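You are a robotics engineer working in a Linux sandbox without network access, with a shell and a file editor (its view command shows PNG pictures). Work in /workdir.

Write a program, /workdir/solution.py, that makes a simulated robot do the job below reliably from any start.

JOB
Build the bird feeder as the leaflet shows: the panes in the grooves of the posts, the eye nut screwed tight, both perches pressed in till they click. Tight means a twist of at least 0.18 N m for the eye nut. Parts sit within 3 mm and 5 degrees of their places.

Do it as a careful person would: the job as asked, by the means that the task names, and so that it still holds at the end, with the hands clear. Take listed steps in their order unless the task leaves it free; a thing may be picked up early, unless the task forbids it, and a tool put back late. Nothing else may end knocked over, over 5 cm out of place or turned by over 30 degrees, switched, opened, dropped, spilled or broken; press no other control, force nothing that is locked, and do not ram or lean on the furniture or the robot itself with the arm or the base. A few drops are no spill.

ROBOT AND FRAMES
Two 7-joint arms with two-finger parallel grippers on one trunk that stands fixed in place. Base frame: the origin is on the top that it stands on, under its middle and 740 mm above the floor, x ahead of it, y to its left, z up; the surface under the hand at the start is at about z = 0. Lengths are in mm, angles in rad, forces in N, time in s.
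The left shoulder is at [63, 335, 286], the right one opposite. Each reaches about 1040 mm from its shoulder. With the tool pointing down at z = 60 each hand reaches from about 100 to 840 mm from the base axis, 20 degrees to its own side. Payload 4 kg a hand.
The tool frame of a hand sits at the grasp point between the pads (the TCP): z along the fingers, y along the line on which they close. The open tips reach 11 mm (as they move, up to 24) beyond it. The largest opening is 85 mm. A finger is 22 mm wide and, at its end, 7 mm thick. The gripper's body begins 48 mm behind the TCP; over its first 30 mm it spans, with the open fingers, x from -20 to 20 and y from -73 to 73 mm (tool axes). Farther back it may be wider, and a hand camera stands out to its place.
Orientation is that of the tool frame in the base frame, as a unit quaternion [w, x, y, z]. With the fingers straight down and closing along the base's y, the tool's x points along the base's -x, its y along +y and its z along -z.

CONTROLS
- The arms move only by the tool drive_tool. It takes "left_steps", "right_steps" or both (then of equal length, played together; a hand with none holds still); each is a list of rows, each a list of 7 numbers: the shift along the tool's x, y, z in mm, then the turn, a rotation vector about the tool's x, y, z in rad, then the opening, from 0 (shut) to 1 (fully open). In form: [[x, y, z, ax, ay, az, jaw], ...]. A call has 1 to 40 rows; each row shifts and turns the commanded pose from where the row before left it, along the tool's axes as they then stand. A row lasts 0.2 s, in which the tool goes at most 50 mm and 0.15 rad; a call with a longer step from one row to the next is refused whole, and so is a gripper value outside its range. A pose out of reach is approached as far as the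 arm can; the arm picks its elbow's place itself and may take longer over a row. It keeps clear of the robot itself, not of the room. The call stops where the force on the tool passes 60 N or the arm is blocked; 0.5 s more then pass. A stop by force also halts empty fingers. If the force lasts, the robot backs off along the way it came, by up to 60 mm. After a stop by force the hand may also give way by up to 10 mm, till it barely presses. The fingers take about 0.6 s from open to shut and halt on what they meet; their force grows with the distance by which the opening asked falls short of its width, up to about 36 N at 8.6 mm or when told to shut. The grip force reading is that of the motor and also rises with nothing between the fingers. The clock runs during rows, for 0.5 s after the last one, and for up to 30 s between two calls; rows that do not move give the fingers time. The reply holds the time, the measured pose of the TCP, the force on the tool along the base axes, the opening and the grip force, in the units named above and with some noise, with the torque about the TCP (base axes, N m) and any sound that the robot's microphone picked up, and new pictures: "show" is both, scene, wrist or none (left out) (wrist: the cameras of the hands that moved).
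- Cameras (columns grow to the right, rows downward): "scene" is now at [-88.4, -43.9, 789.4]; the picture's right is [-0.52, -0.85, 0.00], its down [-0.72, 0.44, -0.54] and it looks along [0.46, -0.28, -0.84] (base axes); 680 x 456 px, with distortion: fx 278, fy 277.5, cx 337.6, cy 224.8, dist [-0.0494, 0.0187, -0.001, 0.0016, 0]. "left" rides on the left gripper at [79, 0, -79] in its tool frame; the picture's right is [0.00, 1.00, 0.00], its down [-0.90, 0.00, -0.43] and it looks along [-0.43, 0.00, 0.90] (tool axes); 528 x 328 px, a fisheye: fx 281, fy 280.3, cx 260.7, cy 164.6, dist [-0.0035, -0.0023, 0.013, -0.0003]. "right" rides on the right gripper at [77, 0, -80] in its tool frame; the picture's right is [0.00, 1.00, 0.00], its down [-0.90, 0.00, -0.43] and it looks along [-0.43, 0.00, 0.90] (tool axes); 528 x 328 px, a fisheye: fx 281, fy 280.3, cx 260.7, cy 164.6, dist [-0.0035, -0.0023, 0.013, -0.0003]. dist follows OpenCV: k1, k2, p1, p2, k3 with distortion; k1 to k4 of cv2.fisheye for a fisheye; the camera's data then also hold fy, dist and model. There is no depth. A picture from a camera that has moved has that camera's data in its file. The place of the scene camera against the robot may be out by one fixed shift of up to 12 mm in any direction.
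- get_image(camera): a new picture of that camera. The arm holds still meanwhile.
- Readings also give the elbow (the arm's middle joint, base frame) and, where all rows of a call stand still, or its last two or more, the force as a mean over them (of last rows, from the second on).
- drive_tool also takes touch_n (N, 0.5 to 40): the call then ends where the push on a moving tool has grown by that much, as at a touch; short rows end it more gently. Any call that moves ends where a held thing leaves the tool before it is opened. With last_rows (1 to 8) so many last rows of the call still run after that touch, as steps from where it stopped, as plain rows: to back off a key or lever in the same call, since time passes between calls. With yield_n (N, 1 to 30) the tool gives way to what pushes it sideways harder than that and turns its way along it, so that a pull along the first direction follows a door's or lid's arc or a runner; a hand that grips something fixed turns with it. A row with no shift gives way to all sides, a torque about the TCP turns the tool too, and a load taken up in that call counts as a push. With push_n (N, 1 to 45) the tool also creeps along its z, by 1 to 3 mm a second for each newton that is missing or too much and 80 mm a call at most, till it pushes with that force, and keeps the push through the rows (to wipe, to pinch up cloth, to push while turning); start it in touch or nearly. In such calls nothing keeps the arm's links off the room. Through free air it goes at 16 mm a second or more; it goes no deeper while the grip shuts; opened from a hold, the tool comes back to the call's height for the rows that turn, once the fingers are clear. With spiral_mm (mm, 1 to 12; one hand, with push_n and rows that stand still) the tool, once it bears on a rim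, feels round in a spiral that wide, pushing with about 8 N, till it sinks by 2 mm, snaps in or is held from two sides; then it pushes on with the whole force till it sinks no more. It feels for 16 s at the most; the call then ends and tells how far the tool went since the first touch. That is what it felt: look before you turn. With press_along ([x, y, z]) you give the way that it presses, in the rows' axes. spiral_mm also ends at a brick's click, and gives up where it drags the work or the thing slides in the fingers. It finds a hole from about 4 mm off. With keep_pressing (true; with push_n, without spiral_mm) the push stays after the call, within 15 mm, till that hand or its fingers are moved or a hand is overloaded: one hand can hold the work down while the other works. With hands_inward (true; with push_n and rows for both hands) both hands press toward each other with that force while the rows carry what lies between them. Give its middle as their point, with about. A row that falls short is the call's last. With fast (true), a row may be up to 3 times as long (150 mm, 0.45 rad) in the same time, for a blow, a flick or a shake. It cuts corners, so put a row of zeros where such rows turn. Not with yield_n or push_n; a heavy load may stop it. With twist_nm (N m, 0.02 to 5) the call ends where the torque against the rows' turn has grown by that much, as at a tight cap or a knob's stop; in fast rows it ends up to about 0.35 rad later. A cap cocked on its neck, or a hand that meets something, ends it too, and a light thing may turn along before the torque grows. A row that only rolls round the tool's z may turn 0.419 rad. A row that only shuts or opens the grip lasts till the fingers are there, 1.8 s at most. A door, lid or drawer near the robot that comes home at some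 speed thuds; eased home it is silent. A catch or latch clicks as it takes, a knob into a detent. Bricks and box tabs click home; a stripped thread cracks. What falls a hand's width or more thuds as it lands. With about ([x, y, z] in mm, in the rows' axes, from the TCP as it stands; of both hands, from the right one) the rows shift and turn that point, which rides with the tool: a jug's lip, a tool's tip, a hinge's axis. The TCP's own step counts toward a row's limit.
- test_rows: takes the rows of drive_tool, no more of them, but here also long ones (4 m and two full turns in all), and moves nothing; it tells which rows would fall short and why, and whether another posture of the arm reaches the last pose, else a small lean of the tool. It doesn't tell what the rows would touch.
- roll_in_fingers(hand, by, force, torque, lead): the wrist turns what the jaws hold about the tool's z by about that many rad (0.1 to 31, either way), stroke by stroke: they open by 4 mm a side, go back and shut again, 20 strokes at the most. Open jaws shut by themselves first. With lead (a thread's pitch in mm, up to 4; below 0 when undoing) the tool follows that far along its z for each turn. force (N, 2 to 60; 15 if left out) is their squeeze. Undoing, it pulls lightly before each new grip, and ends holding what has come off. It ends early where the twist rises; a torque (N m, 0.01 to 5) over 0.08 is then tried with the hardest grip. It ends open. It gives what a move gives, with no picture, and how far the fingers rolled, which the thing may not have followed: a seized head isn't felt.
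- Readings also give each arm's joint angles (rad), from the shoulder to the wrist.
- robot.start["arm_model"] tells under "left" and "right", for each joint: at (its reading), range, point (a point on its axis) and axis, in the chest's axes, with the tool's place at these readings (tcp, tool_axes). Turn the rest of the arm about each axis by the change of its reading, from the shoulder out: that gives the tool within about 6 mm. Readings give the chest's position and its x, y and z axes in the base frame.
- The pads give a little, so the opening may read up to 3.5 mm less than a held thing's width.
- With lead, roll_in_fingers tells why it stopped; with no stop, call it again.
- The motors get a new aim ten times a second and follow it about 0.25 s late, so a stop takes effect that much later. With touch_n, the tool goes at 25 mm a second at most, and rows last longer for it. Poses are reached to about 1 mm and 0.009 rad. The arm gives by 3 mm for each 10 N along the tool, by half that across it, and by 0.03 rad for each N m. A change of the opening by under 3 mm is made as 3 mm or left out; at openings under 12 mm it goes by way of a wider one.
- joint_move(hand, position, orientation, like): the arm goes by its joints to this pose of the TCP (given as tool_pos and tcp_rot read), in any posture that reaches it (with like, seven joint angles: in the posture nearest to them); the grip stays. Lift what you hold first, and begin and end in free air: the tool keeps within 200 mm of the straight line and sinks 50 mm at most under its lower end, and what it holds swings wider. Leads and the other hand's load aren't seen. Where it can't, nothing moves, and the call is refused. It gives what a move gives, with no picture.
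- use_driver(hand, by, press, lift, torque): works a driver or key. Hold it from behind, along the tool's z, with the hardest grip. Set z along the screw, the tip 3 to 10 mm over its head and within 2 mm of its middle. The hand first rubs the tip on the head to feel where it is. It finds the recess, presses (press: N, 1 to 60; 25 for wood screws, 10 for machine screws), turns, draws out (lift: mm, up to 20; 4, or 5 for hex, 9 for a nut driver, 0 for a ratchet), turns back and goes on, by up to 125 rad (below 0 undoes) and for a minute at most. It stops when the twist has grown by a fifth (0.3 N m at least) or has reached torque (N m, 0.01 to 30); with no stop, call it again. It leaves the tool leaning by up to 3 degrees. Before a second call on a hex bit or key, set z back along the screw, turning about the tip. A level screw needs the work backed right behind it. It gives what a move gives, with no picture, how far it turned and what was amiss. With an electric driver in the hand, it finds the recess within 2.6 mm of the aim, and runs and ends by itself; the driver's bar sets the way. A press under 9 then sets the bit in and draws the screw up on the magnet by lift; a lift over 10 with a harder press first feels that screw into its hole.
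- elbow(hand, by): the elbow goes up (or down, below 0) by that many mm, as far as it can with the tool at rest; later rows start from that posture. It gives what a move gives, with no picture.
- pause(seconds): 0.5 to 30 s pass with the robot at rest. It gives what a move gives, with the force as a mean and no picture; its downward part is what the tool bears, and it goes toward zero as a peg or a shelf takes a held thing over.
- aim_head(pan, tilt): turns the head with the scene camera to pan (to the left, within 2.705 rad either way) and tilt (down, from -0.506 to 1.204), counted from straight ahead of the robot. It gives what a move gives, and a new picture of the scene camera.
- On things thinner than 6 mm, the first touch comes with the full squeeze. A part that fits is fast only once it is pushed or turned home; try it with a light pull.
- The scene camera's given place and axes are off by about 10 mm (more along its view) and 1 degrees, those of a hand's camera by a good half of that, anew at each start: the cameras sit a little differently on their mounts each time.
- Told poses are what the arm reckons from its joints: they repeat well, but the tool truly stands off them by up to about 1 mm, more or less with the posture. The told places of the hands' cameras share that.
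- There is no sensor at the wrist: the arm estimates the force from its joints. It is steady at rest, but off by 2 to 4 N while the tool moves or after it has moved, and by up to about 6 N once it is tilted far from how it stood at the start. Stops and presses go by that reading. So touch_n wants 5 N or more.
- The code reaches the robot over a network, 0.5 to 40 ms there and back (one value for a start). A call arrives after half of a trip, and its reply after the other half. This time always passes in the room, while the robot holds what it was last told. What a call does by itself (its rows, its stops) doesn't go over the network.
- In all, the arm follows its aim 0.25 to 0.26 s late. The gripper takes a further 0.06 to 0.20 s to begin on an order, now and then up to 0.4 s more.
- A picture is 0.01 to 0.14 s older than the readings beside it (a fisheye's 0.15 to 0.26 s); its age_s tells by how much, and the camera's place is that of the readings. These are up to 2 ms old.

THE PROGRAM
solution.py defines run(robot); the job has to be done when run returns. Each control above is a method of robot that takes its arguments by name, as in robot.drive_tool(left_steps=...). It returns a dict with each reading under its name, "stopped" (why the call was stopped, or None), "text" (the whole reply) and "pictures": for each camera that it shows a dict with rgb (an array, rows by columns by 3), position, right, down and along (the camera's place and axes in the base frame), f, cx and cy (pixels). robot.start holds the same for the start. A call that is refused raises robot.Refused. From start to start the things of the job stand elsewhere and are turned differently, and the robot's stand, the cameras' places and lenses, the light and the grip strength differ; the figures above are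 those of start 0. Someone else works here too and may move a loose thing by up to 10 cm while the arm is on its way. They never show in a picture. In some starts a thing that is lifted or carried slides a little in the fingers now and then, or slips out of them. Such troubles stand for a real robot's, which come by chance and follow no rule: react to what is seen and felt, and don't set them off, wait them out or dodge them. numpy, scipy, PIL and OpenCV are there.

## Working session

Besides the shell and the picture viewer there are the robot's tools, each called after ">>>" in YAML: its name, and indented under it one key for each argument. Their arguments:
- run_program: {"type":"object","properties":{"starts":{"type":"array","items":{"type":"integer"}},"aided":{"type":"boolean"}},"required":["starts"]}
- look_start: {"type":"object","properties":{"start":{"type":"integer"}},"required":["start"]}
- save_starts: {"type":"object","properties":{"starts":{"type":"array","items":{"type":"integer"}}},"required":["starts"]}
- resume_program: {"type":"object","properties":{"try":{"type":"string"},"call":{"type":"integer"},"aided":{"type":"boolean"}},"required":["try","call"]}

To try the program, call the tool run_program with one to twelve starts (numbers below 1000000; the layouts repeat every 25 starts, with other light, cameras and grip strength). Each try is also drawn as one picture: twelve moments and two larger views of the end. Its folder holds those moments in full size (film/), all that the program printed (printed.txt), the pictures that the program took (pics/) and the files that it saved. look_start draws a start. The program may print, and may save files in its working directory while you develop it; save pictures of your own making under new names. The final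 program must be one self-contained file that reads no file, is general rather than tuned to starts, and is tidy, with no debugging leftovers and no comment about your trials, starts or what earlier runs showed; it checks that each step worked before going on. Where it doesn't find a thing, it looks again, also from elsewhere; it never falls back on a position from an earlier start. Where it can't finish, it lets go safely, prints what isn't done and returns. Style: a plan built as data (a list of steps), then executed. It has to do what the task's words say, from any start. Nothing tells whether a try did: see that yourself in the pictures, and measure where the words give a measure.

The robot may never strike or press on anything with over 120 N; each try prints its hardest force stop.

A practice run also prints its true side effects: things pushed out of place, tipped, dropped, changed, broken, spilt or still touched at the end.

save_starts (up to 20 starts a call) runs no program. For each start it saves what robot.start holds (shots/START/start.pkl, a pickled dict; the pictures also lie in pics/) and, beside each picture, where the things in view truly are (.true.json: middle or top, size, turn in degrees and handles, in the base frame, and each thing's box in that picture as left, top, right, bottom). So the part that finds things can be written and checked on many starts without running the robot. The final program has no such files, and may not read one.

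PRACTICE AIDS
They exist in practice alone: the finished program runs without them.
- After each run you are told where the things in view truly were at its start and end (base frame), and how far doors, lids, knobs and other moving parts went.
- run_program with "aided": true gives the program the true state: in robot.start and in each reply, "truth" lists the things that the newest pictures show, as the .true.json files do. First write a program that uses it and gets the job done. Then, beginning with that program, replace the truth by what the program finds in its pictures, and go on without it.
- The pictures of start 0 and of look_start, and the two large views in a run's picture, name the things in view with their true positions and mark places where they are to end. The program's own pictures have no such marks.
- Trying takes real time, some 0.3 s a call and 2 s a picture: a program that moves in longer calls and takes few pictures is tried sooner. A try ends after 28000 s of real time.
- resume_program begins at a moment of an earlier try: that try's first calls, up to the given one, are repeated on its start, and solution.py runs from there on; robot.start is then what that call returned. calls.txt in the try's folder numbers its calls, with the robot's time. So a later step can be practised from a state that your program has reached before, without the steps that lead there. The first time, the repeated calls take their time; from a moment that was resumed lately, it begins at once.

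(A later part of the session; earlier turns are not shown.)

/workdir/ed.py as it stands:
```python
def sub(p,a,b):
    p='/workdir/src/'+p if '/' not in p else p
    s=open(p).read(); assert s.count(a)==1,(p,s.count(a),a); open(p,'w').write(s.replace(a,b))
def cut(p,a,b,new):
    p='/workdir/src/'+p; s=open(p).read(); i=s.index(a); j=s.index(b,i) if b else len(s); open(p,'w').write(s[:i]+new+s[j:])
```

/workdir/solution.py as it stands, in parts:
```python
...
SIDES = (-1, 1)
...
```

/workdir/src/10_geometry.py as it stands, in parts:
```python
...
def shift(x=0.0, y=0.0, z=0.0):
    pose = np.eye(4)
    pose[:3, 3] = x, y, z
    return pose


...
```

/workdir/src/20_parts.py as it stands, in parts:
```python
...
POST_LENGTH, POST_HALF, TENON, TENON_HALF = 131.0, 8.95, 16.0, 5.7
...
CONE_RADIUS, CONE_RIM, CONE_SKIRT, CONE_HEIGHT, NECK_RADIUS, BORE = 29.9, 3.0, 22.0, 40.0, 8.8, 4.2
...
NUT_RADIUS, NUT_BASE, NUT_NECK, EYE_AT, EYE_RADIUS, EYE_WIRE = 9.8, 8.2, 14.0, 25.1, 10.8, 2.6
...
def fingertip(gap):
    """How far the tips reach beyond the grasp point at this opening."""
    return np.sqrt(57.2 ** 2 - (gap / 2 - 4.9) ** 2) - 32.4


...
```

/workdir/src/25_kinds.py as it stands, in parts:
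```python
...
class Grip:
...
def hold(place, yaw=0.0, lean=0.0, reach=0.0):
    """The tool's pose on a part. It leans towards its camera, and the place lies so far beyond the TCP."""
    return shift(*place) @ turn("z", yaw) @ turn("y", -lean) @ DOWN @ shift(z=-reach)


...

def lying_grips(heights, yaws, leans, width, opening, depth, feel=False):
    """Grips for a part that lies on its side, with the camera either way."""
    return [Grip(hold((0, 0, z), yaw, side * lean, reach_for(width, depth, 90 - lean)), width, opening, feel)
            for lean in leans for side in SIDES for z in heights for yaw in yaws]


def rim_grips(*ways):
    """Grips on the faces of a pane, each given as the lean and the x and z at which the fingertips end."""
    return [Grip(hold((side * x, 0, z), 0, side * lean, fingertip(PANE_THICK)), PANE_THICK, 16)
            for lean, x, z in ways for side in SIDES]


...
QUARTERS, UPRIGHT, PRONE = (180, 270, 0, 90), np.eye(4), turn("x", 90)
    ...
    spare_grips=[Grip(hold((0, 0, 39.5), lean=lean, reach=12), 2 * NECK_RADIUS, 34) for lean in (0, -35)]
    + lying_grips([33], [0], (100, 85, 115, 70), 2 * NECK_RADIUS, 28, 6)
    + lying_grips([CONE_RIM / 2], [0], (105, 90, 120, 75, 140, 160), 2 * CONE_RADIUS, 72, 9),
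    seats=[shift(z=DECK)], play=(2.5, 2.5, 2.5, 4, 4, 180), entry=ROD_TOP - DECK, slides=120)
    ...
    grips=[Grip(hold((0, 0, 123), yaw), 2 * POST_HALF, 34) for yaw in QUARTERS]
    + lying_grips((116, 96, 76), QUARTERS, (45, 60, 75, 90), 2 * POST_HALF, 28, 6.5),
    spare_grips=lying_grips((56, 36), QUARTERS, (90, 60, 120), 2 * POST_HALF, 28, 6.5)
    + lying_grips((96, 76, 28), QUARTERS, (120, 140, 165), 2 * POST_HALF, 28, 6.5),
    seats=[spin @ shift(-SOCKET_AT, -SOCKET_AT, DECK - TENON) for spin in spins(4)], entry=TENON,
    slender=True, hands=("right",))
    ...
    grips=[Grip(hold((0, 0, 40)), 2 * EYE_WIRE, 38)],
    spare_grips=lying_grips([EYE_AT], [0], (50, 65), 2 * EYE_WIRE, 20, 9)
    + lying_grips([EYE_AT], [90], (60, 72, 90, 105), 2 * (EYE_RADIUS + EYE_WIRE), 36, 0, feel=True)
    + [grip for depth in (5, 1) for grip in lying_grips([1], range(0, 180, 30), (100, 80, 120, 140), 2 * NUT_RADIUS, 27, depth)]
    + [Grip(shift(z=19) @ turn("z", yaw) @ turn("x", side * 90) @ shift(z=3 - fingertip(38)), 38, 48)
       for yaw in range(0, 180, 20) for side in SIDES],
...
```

```bash
cd /workdir; python3 - <<'E'
from ed import *
cut('25_kinds.py','def lying_grips','def rim_grips','''def lying_grips(heights, yaws, leans, width, opening, depth, feel=False, dip=0.0):
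    """Grips for a part that lies on its side with its head dipping by so much, with the camera either way.
    The lower corners of slanting pads take hold."""
    grips = []
    for lean, side, z, yaw in itertools.product(leans, SIDES, heights, yaws):
        slant = np.radians(90 - lean + dip)
        sine, cosine = abs(np.sin(slant)), np.cos(slant)
        aside = max(11 - depth / (sine + cosine), 0) * np.clip(3 * slant, -1, 1)
        reach = fingertip(width) - (depth - (11 - abs(aside)) * sine) / cosine
        grips.append(Grip(hold((0, 0, z), yaw, side * lean, reach) @ shift(x=side * aside), width, opening, feel))
    return grips


''')
sub('25_kinds.py','2 * NECK_RADIUS, 28, 6)','2 * NECK_RADIUS, 28, 7, dip=29)')
sub('25_kinds.py','2 * CONE_RADIUS, 72, 9)','2 * CONE_RADIUS, 72, 12, dip=29)')
sub('25_kinds.py','''    spare_grips=lying_grips([EYE_AT], [0], (50, 65), 2 * EYE_WIRE, 20, 9)
    + lying_grips([EYE_AT], [90], (60, 72, 90, 105), 2 * (EYE_RADIUS + EYE_WIRE), 36, 0, feel=True)
    + [grip for depth in (5, 1) for grip in lying_grips([1], range(0, 180, 30), (100, 80, 120, 140), 2 * NUT_RADIUS, 27, depth)]
''','''    spare_grips=lying_grips([EYE_AT + 4], [0], (45, 60, 82), 2 * EYE_WIRE, 20, 9, dip=-8)
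    + lying_grips([EYE_AT], [90], (65, 75, 104), 2 * (EYE_RADIUS + EYE_WIRE), 36, 2.5, feel=True, dip=14)
    + [grip for depth in (6, 1.5) for grip in
       lying_grips([2], range(0, 180, 30), (100, 78, 120, 140), 2 * NUT_RADIUS, 27, depth, dip=10)]
''')
sub('25_kinds.py','''    + lying_grips((116, 96, 76), QUARTERS, (45, 60, 75, 90), 2 * POST_HALF, 28, 6.5),
    spare_grips=lying_grips((56, 36), QUARTERS, (90, 60, 120), 2 * POST_HALF, 28, 6.5)
    + lying_grips((96, 76, 28), QUARTERS, (120, 140, 165), 2 * POST_HALF, 28, 6.5),
''','''    + lying_grips((121, 104, 84), QUARTERS, (45, 60, 75, 90), 2 * POST_HALF, 28, 6.5),
    spare_grips=lying_grips((64, 44, 24), QUARTERS, (90, 65, 115, 45, 135), 2 * POST_HALF, 28, 6.5)
    + lying_grips((121, 96, 74), QUARTERS, (115, 135), 2 * POST_HALF, 28, 6.5)
    + lying_grips((24,), QUARTERS, (160,), 2 * POST_HALF, 28, 12)
    + lying_grips((70, 95, 45, 121, 24), [yaw for yaw in range(0, 360, 22) if 10 < yaw % 90 < 80], (90, 60, 120),
                  2 * POST_HALF, 30, 2),
''')
E
export OMP_NUM_THREADS=1;  for k in cone nut; do python3 m4.py $k | cut -c1-200; done; timeout 500 python3 m4.py post | cut -c1-250
```

```text
cone 36 {'lay_r seatr': 9, 'seatr': 19, 'NOGRIP': 1, 'turnr lay_r seatr': 6, 'homel seatr': 1} tmax 10
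   NOGRIP 39 m[537, -195, 35] tilt 119 hd -133 ny 80
nut 36 {'turnr homer seatr': 3, 'NOGRIP': 15, 'seatr': 5, 'homerNOROUTE seatr': 1, 'homer seatr': 6, 'turnr lay_r seatr': 2, 'homel seatr': 2, 'lay_l homel seatr': 1, 'lay_l homer seatr': 1} tmax 6
   NOGRIP 32 m[474, -73, 9] tilt 94 hd 155 ny 34
   NOGRIP 69 m[450, -62, 7] tilt 103 hd 111 ny 163
   NOGRIP 71 m[479, -67, 11] tilt 84 hd 91 ny 101
   NOGRIP 108 m[589, -328, 7] tilt 105 hd 18 ny 164
   NOGRIP 109 m[536, -64, 15] tilt 103 hd 44 ny 163
   NOGRIP 110 m[530, -110, 8] tilt 100 hd -62 ny 155
   home:r3NOROUTE seat:r0 147 m[530, -93, 11] tilt 85 hd 32 ny 90
   NOGRIP 149 m[507, -88, 18] tilt 0 hd 126 ny 90
   NOGRIP 226 m[530, -71, 17] tilt 94 hd 25 ny 146
   NOGRIP 265 m[566, -341, 7] tilt 103 hd -167 ny 163
   NOGRIP 305 m[585, -137, 7] tilt 103 hd -149 ny 17
   NOGRIP 342 m[515, -86, 7] tilt 103 hd 43 ny 163
   NOGRIP 344 m[504, -98, 7] tilt 103 hd -18 ny 17
   NOGRIP 381 m[482, -186, 11] tilt 84 hd -150 ny 101
post 144 {'lay_r seatr': 9, 'homer seatr': 58, 'lay_r homer seatr': 59, 'seatr': 11, 'NOGRIP': 5, 'homerNOROUTENOROUTE seatr': 1, 'homerm6 seatr': 1} tmax 9
   NOGRIP 129 m[545, -243, 35] tilt 83 hd 34 ny 76
   NOGRIP 163 m[523, -202, 33] tilt 83 hd -145 ny 90
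   NOGRIP 205 m[475, -433, 17] tilt 90 hd -107 ny 90
   NOGRIP 361 m[576, -419, 17] tilt 90 hd -65 ny 90
   home:r426NOROUTENOROUTE seat:r0 396 m[527, -342, 9] tilt 90 hd -172 ny 90
   NOGRIP 435 m[524, -314, 9] tilt 90 hd 159 ny 90
```

```bash
cd /workdir && wc -l src/*.py && cat src/10_geometry.py src/20_parts.py
```

```text
   232 src/10_geometry.py
   189 src/20_parts.py
   126 src/25_kinds.py
   280 src/30_vision.py
   156 src/35_search.py
   141 src/40_arm.py
   198 src/50_bench.py
   248 src/55_looking.py
   328 src/60_handling.py
   150 src/70_steps.py
    43 src/80_plan.py
  2091 total
"""Builds the bird feeder of the leaflet with the right arm, guided by its hand camera.

Lengths are in mm. A pose is a 4 x 4 matrix; angles given to helpers are in degrees.
"""
import itertools
from copy import copy
from dataclasses import dataclass, replace

import cv2
import numpy as np
from scipy.optimize import least_squares
from scipy.spatial import ConvexHull, cKDTree
from scipy.spatial.transform import Rotation


# ---------------------------------------------------------------- poses

def shift(x=0.0, y=0.0, z=0.0):
    pose = np.eye(4)
    pose[:3, 3] = x, y, z
    return pose


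def turn(axis, degrees):
    pose = np.eye(4)
    pose[:3, :3] = Rotation.from_euler(axis, degrees, degrees=True).as_matrix()
    return pose


def twist(step):
    """The pose of a shift (mm) and a rotation vector (rad)."""
    pose = shift(*step[:3])
    pose[:3, :3] = cv2.Rodrigues(np.array(step[3:6], float))[0]
    return pose


def untwist(pose):
    return np.r_[pose[:3, 3], Rotation.from_matrix(pose[:3, :3]).as_rotvec()]


def inv(pose):
    out = np.eye(4)
    out[:3, :3] = pose[:3, :3].T
    out[:3, 3] = -pose[:3, 3] @ pose[:3, :3]
    return out


def apply(pose, points):
    return np.asarray(points, float) @ pose[:3, :3].T + pose[:3, 3]


def unit(vectors):
    return vectors / (np.linalg.norm(vectors, axis=-1, keepdims=True) + 1e-12)


def wrap(degrees, period=360.0):
    return (degrees + period / 2) % period - period / 2


def heading(vector):
    return np.degrees(np.arctan2(vector[1], vector[0]))


def angle_between(a, b):
    return np.degrees(np.arccos(np.clip(unit(a) @ unit(b), -1, 1)))


def swing(a, b, degrees=None):
    """The turn from one direction towards another: all the way, or by so much."""
    axis = unit(np.cross(a, b + (1e-6, 0, 0)))
    return twist(np.r_[0, 0, 0, axis * np.radians(angle_between(a, b) if degrees is None else degrees)])


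def blend(a, b, share):
    """The pose part of the way from a to b: straight in place, even in turn."""
    pose = a @ twist(np.r_[0, 0, 0, share * untwist(inv(a) @ b)[3:]])
    pose[:3, 3] = a[:3, 3] + share * (b[:3, 3] - a[:3, 3])
    return pose


def raised(pose, by):
    return shift(z=by) @ pose


def levelled(pose):
    """The pose set flat on the table."""
    return shift(*pose[:2, 3]) @ turn("z", heading(pose[:3, 0]))


def some(rows, count):
    """So many of the rows, spread evenly."""
    return rows[np.unique(np.linspace(0, len(rows) - 1, count).astype(int))]


DOWN = turn("y", 180)
UP = np.array([0.0, 0.0, 1.0])
SIDES = (-1, 1)


# ---------------------------------------------------------------- shapes

def block(x, y, z):
    return np.array(list(itertools.product(x, y, z)), float)


def square(half, z):
    return np.array([(half, half, z), (-half, half, z), (-half, -half, z), (half, -half, z)], float)


def circle(radius, z, count=16):
    a = np.arange(count) * 2 * np.pi / count
    return np.c_[radius * np.cos(a), radius * np.sin(a), np.full(count, float(z))]


class Shape:
    """Convex solids, which hide and collide, and marks: points on lines that show in a picture.

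    A mark with a radius lies on the middle line of a round bar and stands for one side of its outline.
    The skin is points on the solids, the core is points inside them.
    """

    def __init__(self, colours=(), spacing=3.0):
        self.colours, self.spacing = colours, spacing
        self.solids, self.balls = [], []
        self.skin, self.core = np.zeros((0, 3)), np.zeros((0, 3))
        self.low, self.high = np.zeros(3), np.zeros(3)
        self.marks = np.zeros((0, 9))

    def solid(self, *corners, skin=7.0):
        corners = np.vstack(corners)
        hull = ConvexHull(corners)
        _, first = np.unique(hull.equations.round(4), axis=0, return_index=True)
        self.solids.append(hull.equations[first])
        middle = (corners.min(0) + corners.max(0)) / 2
        self.balls.append((middle, np.linalg.norm(corners - middle, axis=1).max()))
        points = []
        for a, b, c in corners[hull.simplices]:
            n = int(max(map(np.linalg.norm, (a - b, b - c, c - a))) / skin) + 1
            i, j = np.triu_indices(n + 1)
            points.append(a + np.outer(i, b - a) / n + np.outer(j - i, c - a) / n)
        points = np.vstack([corners] + points)
        _, first = np.unique(np.round(points / (0.8 * skin)), axis=0, return_index=True)
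        self.skin = np.vstack([self.skin, corners, points[first]])
        self.core = np.vstack([self.core, middle + 0.7 * (points[first] - middle)])
        self.low, self.high = self.skin.min(0), self.skin.max(0)
        return self

    def _mark(self, points, tangents, radii, taper=0.0):
        for side in SIDES if np.any(radii) else (0,):
            label = self.marks[-1, 8] + 1 if len(self.marks) else 0
            ones = np.ones((len(points), 1))
            rows = np.c_[points, ones * tangents, side * radii * ones[:, 0], ones * (taper, label)]
            self.marks = np.vstack([self.marks, rows])
        return self

    def line(self, a, b, radius=0.0, taper=0.0):
        a, b = np.array(a, float), np.array(b, float)
        length = np.linalg.norm(b - a)
        n = int(np.clip(length / self.spacing + 0.3, 1, 12 + length / (3 * self.spacing)))
        margin = min(0.5, 1.2 / length)
        shares = margin + (1 - 2 * margin) * (np.arange(n) + 0.5) / n
        return self._mark(a + np.outer(shares, b - a), unit(b - a), radius - taper * length * shares, taper)

    def loop(self, corners):
        for a, b in zip(corners, np.roll(corners, -1, axis=0)):
            self.line(a, b)
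        return self

    def ring(self, radius, pose, thickness=0.0, count=24):
        points = circle(radius, 0, count)
        return self._mark(apply(pose, points), unit(np.cross(UP, points)) @ pose[:3, :3].T, thickness)

    def prism(self, low, high):
        """A solid between two outlines, with all its edges marked."""
        self.solid(low, high).loop(low).loop(high)
        for a, b in zip(low, high):
            self.line(a, b)
        return self

    def box(self, x, y, z):
        corners = block(x, y, z)
        return self.prism(corners[[0, 2, 6, 4]], corners[[1, 3, 7, 5]])

    def add(self, other, pose):
        """Takes in a shape that stands at a pose in this one's frame."""
        self.colours = list({*self.colours, *other.colours})
        self.skin, self.core = np.vstack([self.skin, apply(pose, other.skin)]), np.vstack([self.core, apply(pose, other.core)])
        self.low, self.high = self.skin.min(0), self.skin.max(0)
        self.solids += [planes @ inv(pose) for planes in other.solids]
        self.balls += [(apply(pose, middle), radius) for middle, radius in other.balls]
        points, tangents, rest = np.split(other.marks, [3, 6], axis=1)
        labels = (0, 0, self.marks[:, 8].max(initial=-1) + 1)
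        self.marks = np.vstack([self.marks, np.c_[apply(pose, points), tangents @ pose[:3, :3].T, rest + labels]])
        return self

    def distance(self, points, within=40.0):
        """How far the nearest of the points is from the solids; it never tells too much."""
        best = within
        for planes, (middle, radius) in zip(self.solids, self.balls):
            near = points[np.sum((points - middle) ** 2, axis=1) < (radius + max(best, 0)) ** 2]
            if len(near):
                best = min(best, (near @ planes[:, :3].T + planes[:, 3]).max(1).min())
        return best

    def gap(self, other, pose, within=40.0):
        """The room between this shape and another one that stands at a pose in its frame."""
        for a, b, where in ((self, other, pose), (other, self, inv(pose))):
            points = apply(where, b.skin)
            points = points[np.all((points > a.low - abs(within)) & (points < a.high + abs(within)), axis=1)]
            if not len(points):
                break
            within = a.distance(points, within)
        return within

    def cast(self, eye, ways, grow=0.0):
        """How far rays from the eye go till they meet the solids, grown by so much, and the face that they meet."""
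        depth, face = np.full(len(ways), np.inf), np.zeros(len(ways), int)
        for number, (planes, (middle, radius)) in enumerate(zip(self.solids, self.balls)):
            along = ways @ (middle - eye)
            near = np.flatnonzero(np.sum((middle - eye) ** 2) - along ** 2 < (radius + 2 * abs(grow)) ** 2)
            if len(near):
                rate = ways[near] @ planes[:, :3].T
                rate[np.abs(rate) < 1e-9] = 1e-9
                cut = (grow - planes[:, :3] @ eye - planes[:, 3]) / rate
                entries = np.where(rate < 0, cut, 0)
                enter = entries.max(1)
                hit = (0 < enter) & (enter < np.where(rate > 0, cut, np.inf).min(1).clip(None, depth[near]))
                depth[near[hit]], face[near[hit]] = enter[hit], 100 * number + entries[hit].argmax(1)
        return depth, face

    def hides(self, eye, points, grow):
        return self.cast(eye, unit(points - eye), grow)[0] < np.linalg.norm(points - eye, axis=1)


# ---------------------------------------------------------------- the kit

DECK, RAIL_TOP, WALL_TOP, ROD_TOP, ROD_RADIUS = 18.0, 33.0, 30.0, 201.0, 3.0
SOCKET_AT, SOCKET_HALF = 46.0, 6.0
NOTCH_AT, NOTCH_HALF, NOTCH_FLOOR, RAIL_AT = 108.0, 5.3, 22.0, 70.0
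POST_LENGTH, POST_HALF, TENON, TENON_HALF = 131.0, 8.95, 16.0, 5.7
GROOVE_HALF, GROOVE_DEPTH, SILL = 2.0, 4.0, 12.0
PANE_HALF, PANE_HEIGHT, PANE_THICK, BEVEL = 40.5, 100.0, 3.0, 2.0
CONE_RADIUS, CONE_RIM, CONE_SKIRT, CONE_HEIGHT, NECK_RADIUS, BORE = 29.9, 3.0, 22.0, 40.0, 8.8, 4.2
ROOF_HALF, ROOF_RIM, ROOF_EAVE, RIM_OUT, RIM_IN = 82.0, 6.0, 12.0, 61.8, 57.5
KNOB_FOOT, KNOB_HALF, ROOF_HEIGHT = 46.0, 17.0, 68.0
NUT_RADIUS, NUT_BASE, NUT_NECK, EYE_AT, EYE_RADIUS, EYE_WIRE = 9.8, 8.2, 14.0, 25.1, 10.8, 2.6
PERCH_HALF, PERCH_RADIUS = 82.0, 5.0
BOARD_X, BOARD_Y, BOARD_TOP = 149.7, 134.6, 8.0
RACK_AT, RACK_HALF, RACK_LONG, RACK_TOP, RACK_PITCH = 105.0, 16.0, 119.8, 25.8, 65.0
SLOTS_NEAR, SLOTS_FAR, SLOTS_APART, SLOT_HALF, BAR_HALF, BAR_OUT, BAR_TOP = -100.0, 0.0, 62.0, 2.2, 35.0, 10.1, 23.8

# A colour is red and blue against green, as logarithms counted from those of the table, and their scatter.
TABLE_WOOD, RED_WOOD, PALE_WOOD = (0.0, 0.0, 0.04), (0.155, 0.09, 0.075), (-0.14, 0.11, 0.05)
CREAM, GREEN, BRASS = (-0.27, 0.33, 0.04), (-0.71, 0.16, 0.12), (-0.09, -0.26, 0.12)
GLASS, GLASS_OVER_WOOD = (-0.38, 0.37, 0.1), (-0.09, 0.26, 0.06)


def floor_shape():
    """The rod stands on the origin; the rails run along x."""
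    shape = Shape([RED_WOOD], 4.0)
    inner, outer = NOTCH_AT - NOTCH_HALF, NOTCH_AT + NOTCH_HALF
    shape.solid(block((-75, 75), (-65, 65), (0, DECK)), skin=12)
    shape.solid(circle(ROD_RADIUS, DECK, 8), circle(ROD_RADIUS, ROD_TOP, 8), skin=4)
    shape.line((0, 0, ROD_TOP - 20), (0, 0, ROD_TOP - 2), ROD_RADIUS)
    for side in SIDES:
        y = (side * (RAIL_AT - 5), side * (RAIL_AT + 5))
        shape.solid(block((-122, 122), y, (0, NOTCH_FLOOR)))
        shape.solid(block((side * 75, side * 83), (-65, 65), (0, WALL_TOP)))
        for x in ((-122, -outer), (-inner, inner), (outer, 122)):
            shape.solid(block(x, y, (NOTCH_FLOOR - 1, RAIL_TOP)))
            shape.loop(block(x, y, (RAIL_TOP,))[[0, 1, 3, 2]])
        for x in (75, 83):
            shape.line((side * x, -62, WALL_TOP), (side * x, 62, WALL_TOP))
        for other in SIDES:
            shape.loop(square(SOCKET_HALF, DECK) + (side * SOCKET_AT, other * SOCKET_AT, 0))
    return shape


def post_shape():
    """The foot of the tenon is the origin; the grooves face +x and +y."""
    shape = Shape([RED_WOOD], 3.0)
    h, g, deep, sill = POST_HALF, GROOVE_HALF, POST_HALF - GROOVE_DEPTH, TENON + SILL
    shape.solid(square(h, TENON), square(h, POST_LENGTH)).solid(square(4, 0), square(TENON_HALF, 3), square(TENON_HALF, TENON + 1))
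    outline = [(-h, -h), (h, -h), (h, -g), (deep, -g), (deep, g), (h, g),
               (h, h), (g, h), (g, deep), (-g, deep), (-g, h), (-h, h)]
    shape.loop(np.array([(x, y, POST_LENGTH) for x, y in outline])).loop(square(h, TENON)).loop(square(TENON_HALF, 3))
    for x, y in outline:
        if h in (abs(x), abs(y)):
            shape.line((x, y, TENON if abs(x) == abs(y) else sill), (x, y, POST_LENGTH))
    return shape.line((h, -g, sill), (h, g, sill)).line((-g, h, sill), (g, h, sill))


def pane_shape():
    """The middle of the bevelled lower edge is the origin; y is across the glass."""
    shape = Shape([GLASS, GLASS_OVER_WOOD], 4.0)
    w, t = PANE_HALF, PANE_THICK / 2
    foot = block((BEVEL - w, w - BEVEL), (-0.5, 0.5), (0,))
    shape.solid(foot, block((-w, w), (-t, t), (BEVEL, PANE_HEIGHT))).loop(foot[[0, 1, 3, 2]])
    shape.loop(block((-w, w), (-t, t), (PANE_HEIGHT,))[[0, 1, 3, 2]])
    for x, y in itertools.product(SIDES, SIDES):
        shape.line((x * w, y * t, BEVEL), (x * w, y * t, PANE_HEIGHT))
    return shape


def cone_shape():
    shape = Shape([GREEN], 2.5)
    shape.solid(circle(CONE_RADIUS, 0), circle(CONE_RADIUS, CONE_RIM), circle(NECK_RADIUS, CONE_SKIRT))
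    shape.solid(circle(NECK_RADIUS, CONE_SKIRT - 1), circle(NECK_RADIUS, CONE_HEIGHT))
    shape.ring(CONE_RADIUS, shift(), count=48).ring(CONE_RADIUS, shift(z=CONE_RIM), count=48)
    shape.ring(NECK_RADIUS, shift(z=CONE_SKIRT)).ring(NECK_RADIUS - 0.5, shift(z=CONE_HEIGHT))
    shape.line((0, 0, CONE_RIM), (0, 0, CONE_SKIRT), CONE_RADIUS, (CONE_RADIUS - NECK_RADIUS) / (CONE_SKIRT - CONE_RIM))
    return shape.line((0, 0, CONE_SKIRT), (0, 0, CONE_HEIGHT), NECK_RADIUS).ring(BORE, shift(z=CONE_HEIGHT), count=16)


def roof_shape():
    """A rim under the eaves goes round the posts."""
    shape = Shape([GREEN], 5.0)
    under, eave, foot = square(ROOF_HALF, ROOF_RIM), square(ROOF_HALF, ROOF_EAVE), square(KNOB_HALF, KNOB_FOOT)
    shape.solid(under, eave, foot).solid(square(RIM_OUT, 0), square(RIM_OUT, ROOF_RIM + 1), skin=12)
    shape.loop(under).loop(eave).loop(square(RIM_OUT, 0)).loop(square(RIM_IN, 0))
    shape.prism(foot, square(KNOB_HALF, ROOF_HEIGHT - 2)).ring(3.4, shift(z=ROOF_HEIGHT), count=12)
    for a, b in zip(eave, foot):
        shape.line(a, b)
    return shape


def nut_shape():
    """The eye stands in the plane of x and z."""
    shape = Shape([BRASS], 2.0)
    shape.solid(circle(NUT_RADIUS, 0), circle(NUT_RADIUS, NUT_BASE), circle(6, NUT_NECK))
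    eye = shift(z=EYE_AT) @ turn("x", 90)
    middles = apply(eye, circle(EYE_RADIUS, 0, 8))
    for a, b in zip(middles, np.roll(middles, 1, axis=0)):
        bead = block((-1, 1), (-2.2, 2.2), (-1, 1))
        shape.solid(a + bead, b + bead)
    shape.ring(EYE_RADIUS, eye, EYE_WIRE, 32).ring(NUT_RADIUS, shift()).ring(NUT_RADIUS, shift(z=NUT_BASE))
    return shape.line((0, 0, 0), (0, 0, NUT_BASE), NUT_RADIUS)


def board_shape(*colours):
    corners = block((-BOARD_X, BOARD_X), (-BOARD_Y, BOARD_Y), (0, BOARD_TOP))
    return Shape(colours, 5.0).solid(corners, skin=18).loop(corners[[1, 3, 7, 5]])


def stand_on(shape, x, y, top):
    """Adds a block to a board, with the edges of its top marked."""
    corners = block(x, y, (BOARD_TOP - 1, top))
    return shape.solid(corners).loop(corners[[1, 3, 7, 5]])


def rack_holes():
    return [(RACK_AT, RACK_PITCH * k) for k in (-1.5, -0.5, 0.5, 1.5)]


def pane_slots():
    return list(itertools.product((SLOTS_NEAR, SLOTS_FAR), (-SLOTS_APART, SLOTS_APART)))


def rack_shape():
    """The board with the rack of posts and the slots for the panes."""
    shape = stand_on(board_shape(CREAM, PALE_WOOD), (RACK_AT - RACK_HALF, RACK_AT + RACK_HALF), (-RACK_LONG, RACK_LONG), RACK_TOP)
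    for x, y in rack_holes():
        shape.loop(square(SOCKET_HALF, RACK_TOP) + (x, y, 0))
    for (x, y), side in itertools.product(pane_slots(), SIDES):
        stand_on(shape, (x + side * SLOT_HALF, x + side * BAR_OUT), (y - BAR_HALF, y + BAR_HALF), BAR_TOP)
    return shape


def perch_shape():
    """It lies along x, about the origin."""
    shape = Shape([PALE_WOOD], 3.0)
    ends = [shift(x=side * PERCH_HALF) @ turn("y", 90) for side in SIDES]
    shape.solid(*(apply(end, circle(PERCH_RADIUS, 0, 12)) for end in ends), skin=5)
    for end in ends:
        shape.ring(PERCH_RADIUS, end, count=14)
    return shape.line((-PERCH_HALF, 0, 0), (PERCH_HALF, 0, 0), PERCH_RADIUS)


def fingertip(gap):
    """How far the tips reach beyond the grasp point at this opening."""
    return np.sqrt(57.2 ** 2 - (gap / 2 - 4.9) ** 2) - 32.4


def hand_shape(gap):
    """The gripper with its camera and the wrist, in the tool frame."""
    shape = Shape()
    half, tip = gap / 2, fingertip(gap)
    knuckle = (62 + 0.3 * gap - 0.0027 * gap ** 2, -64 - 0.27 * gap)
    for s in SIDES:
        shape.solid(block((-11, 11), (s * half, s * (half + 7)), (tip - 38, tip)), skin=4)
        shape.solid(block((-8, 8), (s * (half + 6), s * (half + 13.5)), (tip - 42, tip - 7)), skin=4)
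        heel = [(half + 1, tip - 39), (half + 27, tip - 42), (half + 32, tip - 47)]
        shape.solid([(x, s * y, z) for x in (-14, 14) for y, z in
                     heel + [knuckle, (knuckle[0] - 4, knuckle[1] - 7), (34, -93), (8, -76)]])
        shape.solid([(x, s * y, z) for x in (-20, 20) for y, z in
                     [(half + 1, tip - 41), (half + 15, tip - 43), (20, -80), (7, -76)]])
    shape.solid(block((-20, 20), (-25, 25), (-48,)), block((-20, 20), (-42, 42), (-80, -102)))
    shape.solid(circle(39, -100, 12), circle(47, -190, 12), circle(47, -340, 12), skin=11)
    shape.solid([(x, y, z) for y in (-16, 16) for x, z in ((68, -94), (90, -83), (99, -104), (77, -115))])
    shape.solid([(x, y, z) for y in (-7, 7) for x, z in ((36, -118), (36, -126), (72, -103), (74, -110))])
    shape.solid(block((35, 74), (-47, 47), (-140, -167)), skin=10)
    return shape.solid(block((-62, -36), (-20, 20), (-83, -118)), skin=10)


FLOOR, POST, PANE = floor_shape(), post_shape(), pane_shape()
CONE, ROOF, NUT, PERCH = cone_shape(), roof_shape(), nut_shape(), perch_shape()
RACK, BOARD = rack_shape(), board_shape(CREAM)

TABLE_EDGE = 725.0

# Room that is kept for the leaflet on its stand, and for the basket and the tray beside it.
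FURNITURE = Shape([CREAM, TABLE_WOOD]).solid(block((120, 185), (-540, 20), (0, 275)), block((358,), (-540, 20), (0,)), skin=25)
FURNITURE.solid(block((120, 415), (-845, -657), (0, 100)), skin=25).solid(block((130, 425), (250, 380), (0, 48)), skin=25)
HANDS = {}


def hand(gap):
    gap = int(np.clip(round(gap / 2) * 2, 0, 86))
    if gap not in HANDS:
        HANDS[gap] = hand_shape(gap)
    return HANDS[gap]
```

```bash
cd /workdir && cat src/25_kinds.py
```

```text
# ---------------------------------------------------------------- how each part is held and where it belongs

def spins(count, axis="z"):
    return [turn(axis, 360 * k / count) for k in range(count)]


def upended(height):
    return shift(z=height) @ turn("y", 180)


@dataclass(eq=False)
class Grip:
    pose: np.ndarray        # of the tool, on the part
    width: float            # between the pads
    opening: float          # of the fingers on their way in and out
    feel: bool = False      # the fingertips go down till they touch what the part lies on


def hold(place, yaw=0.0, lean=0.0, reach=0.0):
    """The tool's pose on a part. It leans towards its camera, and the place lies so far beyond the TCP."""
    return shift(*place) @ turn("z", yaw) @ turn("y", -lean) @ DOWN @ shift(z=-reach)


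def reach_for(width, depth, slant):
    """The reach at which slanting fingers end so far under a place."""
    slant = np.radians(slant)
    return fingertip(width) - (depth - 11 * abs(np.sin(slant))) / np.cos(slant)


def lying_grips(heights, yaws, leans, width, opening, depth, feel=False, dip=0.0):
    """Grips for a part that lies on its side with its head dipping by so much, with the camera either way.
    The lower corners of slanting pads take hold."""
    grips = []
    for lean, side, z, yaw in itertools.product(leans, SIDES, heights, yaws):
        slant = np.radians(90 - lean + dip)
        sine, cosine = abs(np.sin(slant)), np.cos(slant)
        aside = max(11 - depth / (sine + cosine), 0) * np.clip(3 * slant, -1, 1)
        reach = fingertip(width) - (depth - (11 - abs(aside)) * sine) / cosine
        grips.append(Grip(hold((0, 0, z), yaw, side * lean, reach) @ shift(x=side * aside), width, opening, feel))
    return grips


def rim_grips(*ways):
    """Grips on the faces of a pane, each given as the lean and the x and z at which the fingertips end."""
    return [Grip(hold((side * x, 0, z), 0, side * lean, fingertip(PANE_THICK)), PANE_THICK, 16)
            for lean, x, z in ways for side in SIDES]


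@dataclass(eq=False)
class Kind:
    name: str
    shape: Shape
    turns: list             # turns that leave it as it was
    tells: tuple = (1, 1, 1)  # the axes about which a turn of it shows
    twins: list = ()        # turns that leave it nearly as it was
    lies: list = ()         # ways in which it can come to rest, the best first
    topples: float = 50.0   # from how far off the best of them it falls into it
    grips: list = ()        # the best first; a thing with none is not lifted
    spare_grips: list = ()  # these only serve to stand it up again
    seats: list = ()        # poses in the floor's frame
    seat_turns: list = ()   # if given, it is set in only in these of its turns
    play: tuple = (2.5, 2.5, 2.5, 4, 4, 4)  # how far off a seat it may be, along and about its own axes
    entry: float = 0.0      # how far above its seat it begins to engage
    slides: float = 0.0     # from how far above its seat it slides home by itself
    slender: bool = False   # the hand's own camera does not show well enough how it is held
    hands: tuple = ("right", "left")


QUARTERS, UPRIGHT, PRONE = (180, 270, 0, 90), np.eye(4), turn("x", 90)
ROOF_AT, ROOF_TOP, NUT_AT = 127.0, 195.0, 197.0

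FLOORS = Kind("floor", FLOOR, spins(2))
RACKS = Kind("board with the rack", RACK, spins(1), twins=spins(2)[1:])
BOARDS = Kind("plain board", BOARD, spins(2))
CONES = Kind(
    "seed cone", CONE, spins(24), tells=(1, 1, 0), lies=[UPRIGHT, turn("x", 118), turn("x", 118)],
    grips=[Grip(hold((0, 0, 39.5), lean=45, reach=12), 2 * NECK_RADIUS, 34)],
    spare_grips=[Grip(hold((0, 0, 39.5), lean=lean, reach=12), 2 * NECK_RADIUS, 34) for lean in (0, -35)]
    + lying_grips([33], [0], (100, 85, 115, 70), 2 * NECK_RADIUS, 28, 7, dip=29)
    + lying_grips([CONE_RIM / 2], [0], (105, 90, 120, 75, 140, 160), 2 * CONE_RADIUS, 72, 12, dip=29),
    seats=[shift(z=DECK)], play=(2.5, 2.5, 2.5, 4, 4, 180), entry=ROD_TOP - DECK, slides=120)
POSTS = Kind(
    "post", POST, spins(1), twins=spins(4)[1:] + [upended(POST_LENGTH) @ spin for spin in spins(4)], lies=[PRONE],
    grips=[Grip(hold((0, 0, 123), yaw), 2 * POST_HALF, 34) for yaw in QUARTERS]
    + lying_grips((121, 104, 84), QUARTERS, (45, 60, 75, 90), 2 * POST_HALF, 28, 6.5),
    spare_grips=lying_grips((64, 44, 24), QUARTERS, (90, 65, 115, 45, 135), 2 * POST_HALF, 28, 6.5)
    + lying_grips((121, 96, 74), QUARTERS, (115, 135), 2 * POST_HALF, 28, 6.5)
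    + lying_grips((24,), QUARTERS, (160,), 2 * POST_HALF, 28, 12)
    + lying_grips((70, 95, 45, 121, 24), [yaw for yaw in range(0, 360, 22) if 10 < yaw % 90 < 80], (90, 60, 120),
                  2 * POST_HALF, 30, 2),
    seats=[spin @ shift(-SOCKET_AT, -SOCKET_AT, DECK - TENON) for spin in spins(4)], entry=TENON,
    slender=True, hands=("right",))
PANES = Kind(
    "pane", PANE, spins(2), twins=[upended(PANE_HEIGHT)], lies=[PRONE],
    grips=[Grip(hold((x, 0, 110)), PANE_THICK, 22) for x in (-22, 22)]
    + rim_grips((0, 0, 86), (30, -20, 84), (30, 10, 86), (55, -22, 84))
    + lying_grips((80, 62), [90], (60, 75, 90), 2 * PANE_HALF, 85, 0.5, feel=True),
    spare_grips=lying_grips((50, 70, 30, 85, 15), [90], (90, 70, 110), 2 * PANE_HALF, 85, 0.5, feel=True)
    + rim_grips(*itertools.product((90, 55, 125), [-26], (50, 82, 18)), *itertools.product((180, 145), (0, -22, 22), [15])),
    seats=[spin @ shift(0, -SOCKET_AT, DECK + SILL) for spin in spins(4)], entry=POST_LENGTH - TENON - SILL,
    slides=65, slender=True, hands=("right",))
ROOFS = Kind(
    "roof", ROOF, spins(4), lies=[UPRIGHT, UPRIGHT, turn("x", 140)],
    grips=[Grip(hold((0, 0, 72)), 2 * KNOB_HALF, 52)],
    spare_grips=[Grip(hold((0, 0, 57), lean=lean, reach=reach_for(2 * KNOB_HALF, 9, lean)), 2 * KNOB_HALF, 52) for lean in (25, -25)]
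    + [Grip(shift(x, ROOF_HALF - 14, 12) @ turn("x", 80) @ turn("z", yaw) @ shift(z=-fingertip(13)), 13, 30)
       for x in (0, 35, -35) for yaw in (0, 180)],
    seats=[shift(z=ROOF_AT)], seat_turns=spins(2), entry=ROD_TOP - ROOF_AT)
NUTS = Kind(
    "eye nut", NUT, spins(2), lies=[UPRIGHT, turn("x", 105), turn("y", 82)], topples=12.0,
    grips=[Grip(hold((0, 0, 40)), 2 * EYE_WIRE, 38)],
    spare_grips=lying_grips([EYE_AT + 4], [0], (45, 60, 82), 2 * EYE_WIRE, 20, 9, dip=-8)
    + lying_grips([EYE_AT], [90], (65, 75, 104), 2 * (EYE_RADIUS + EYE_WIRE), 36, 2.5, feel=True, dip=14)
    + [grip for depth in (6, 1.5) for grip in
       lying_grips([2], range(0, 180, 30), (100, 78, 120, 140), 2 * NUT_RADIUS, 27, depth, dip=10)]
    + [Grip(shift(z=19) @ turn("z", yaw) @ turn("x", side * 90) @ shift(z=3 - fingertip(38)), 38, 48)
       for yaw in range(0, 180, 20) for side in SIDES],
    seats=[shift(z=NUT_AT) @ turn("z", 120)], seat_turns=spins(1), play=(2.5, 2.5, 5.5, 6, 6, 180), entry=ROD_TOP - NUT_AT)
PERCHES = Kind(
    "perch", PERCH, [a @ b for a in spins(2) for b in spins(24, "x")], tells=(0, 1, 1), lies=[UPRIGHT],
    grips=[Grip(hold((x, 0, 0), lean=lean, reach=reach_for(2 * PERCH_RADIUS, depth, lean)), 2 * PERCH_RADIUS, 20)
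           for lean in (0, 42, -42, 55, -55, 30, -30) for x in (0, 15, -15, 30, -30) for depth in (7, 3)],
    seats=[spin @ shift(NOTCH_AT, 0, NOTCH_FLOOR + PERCH_RADIUS) @ turn("z", 90) for spin in spins(2)],
    play=(1.8, 2.5, 2.5, 180, 4, 4), entry=11.0, slides=6.0, hands=("left", "right"))
```

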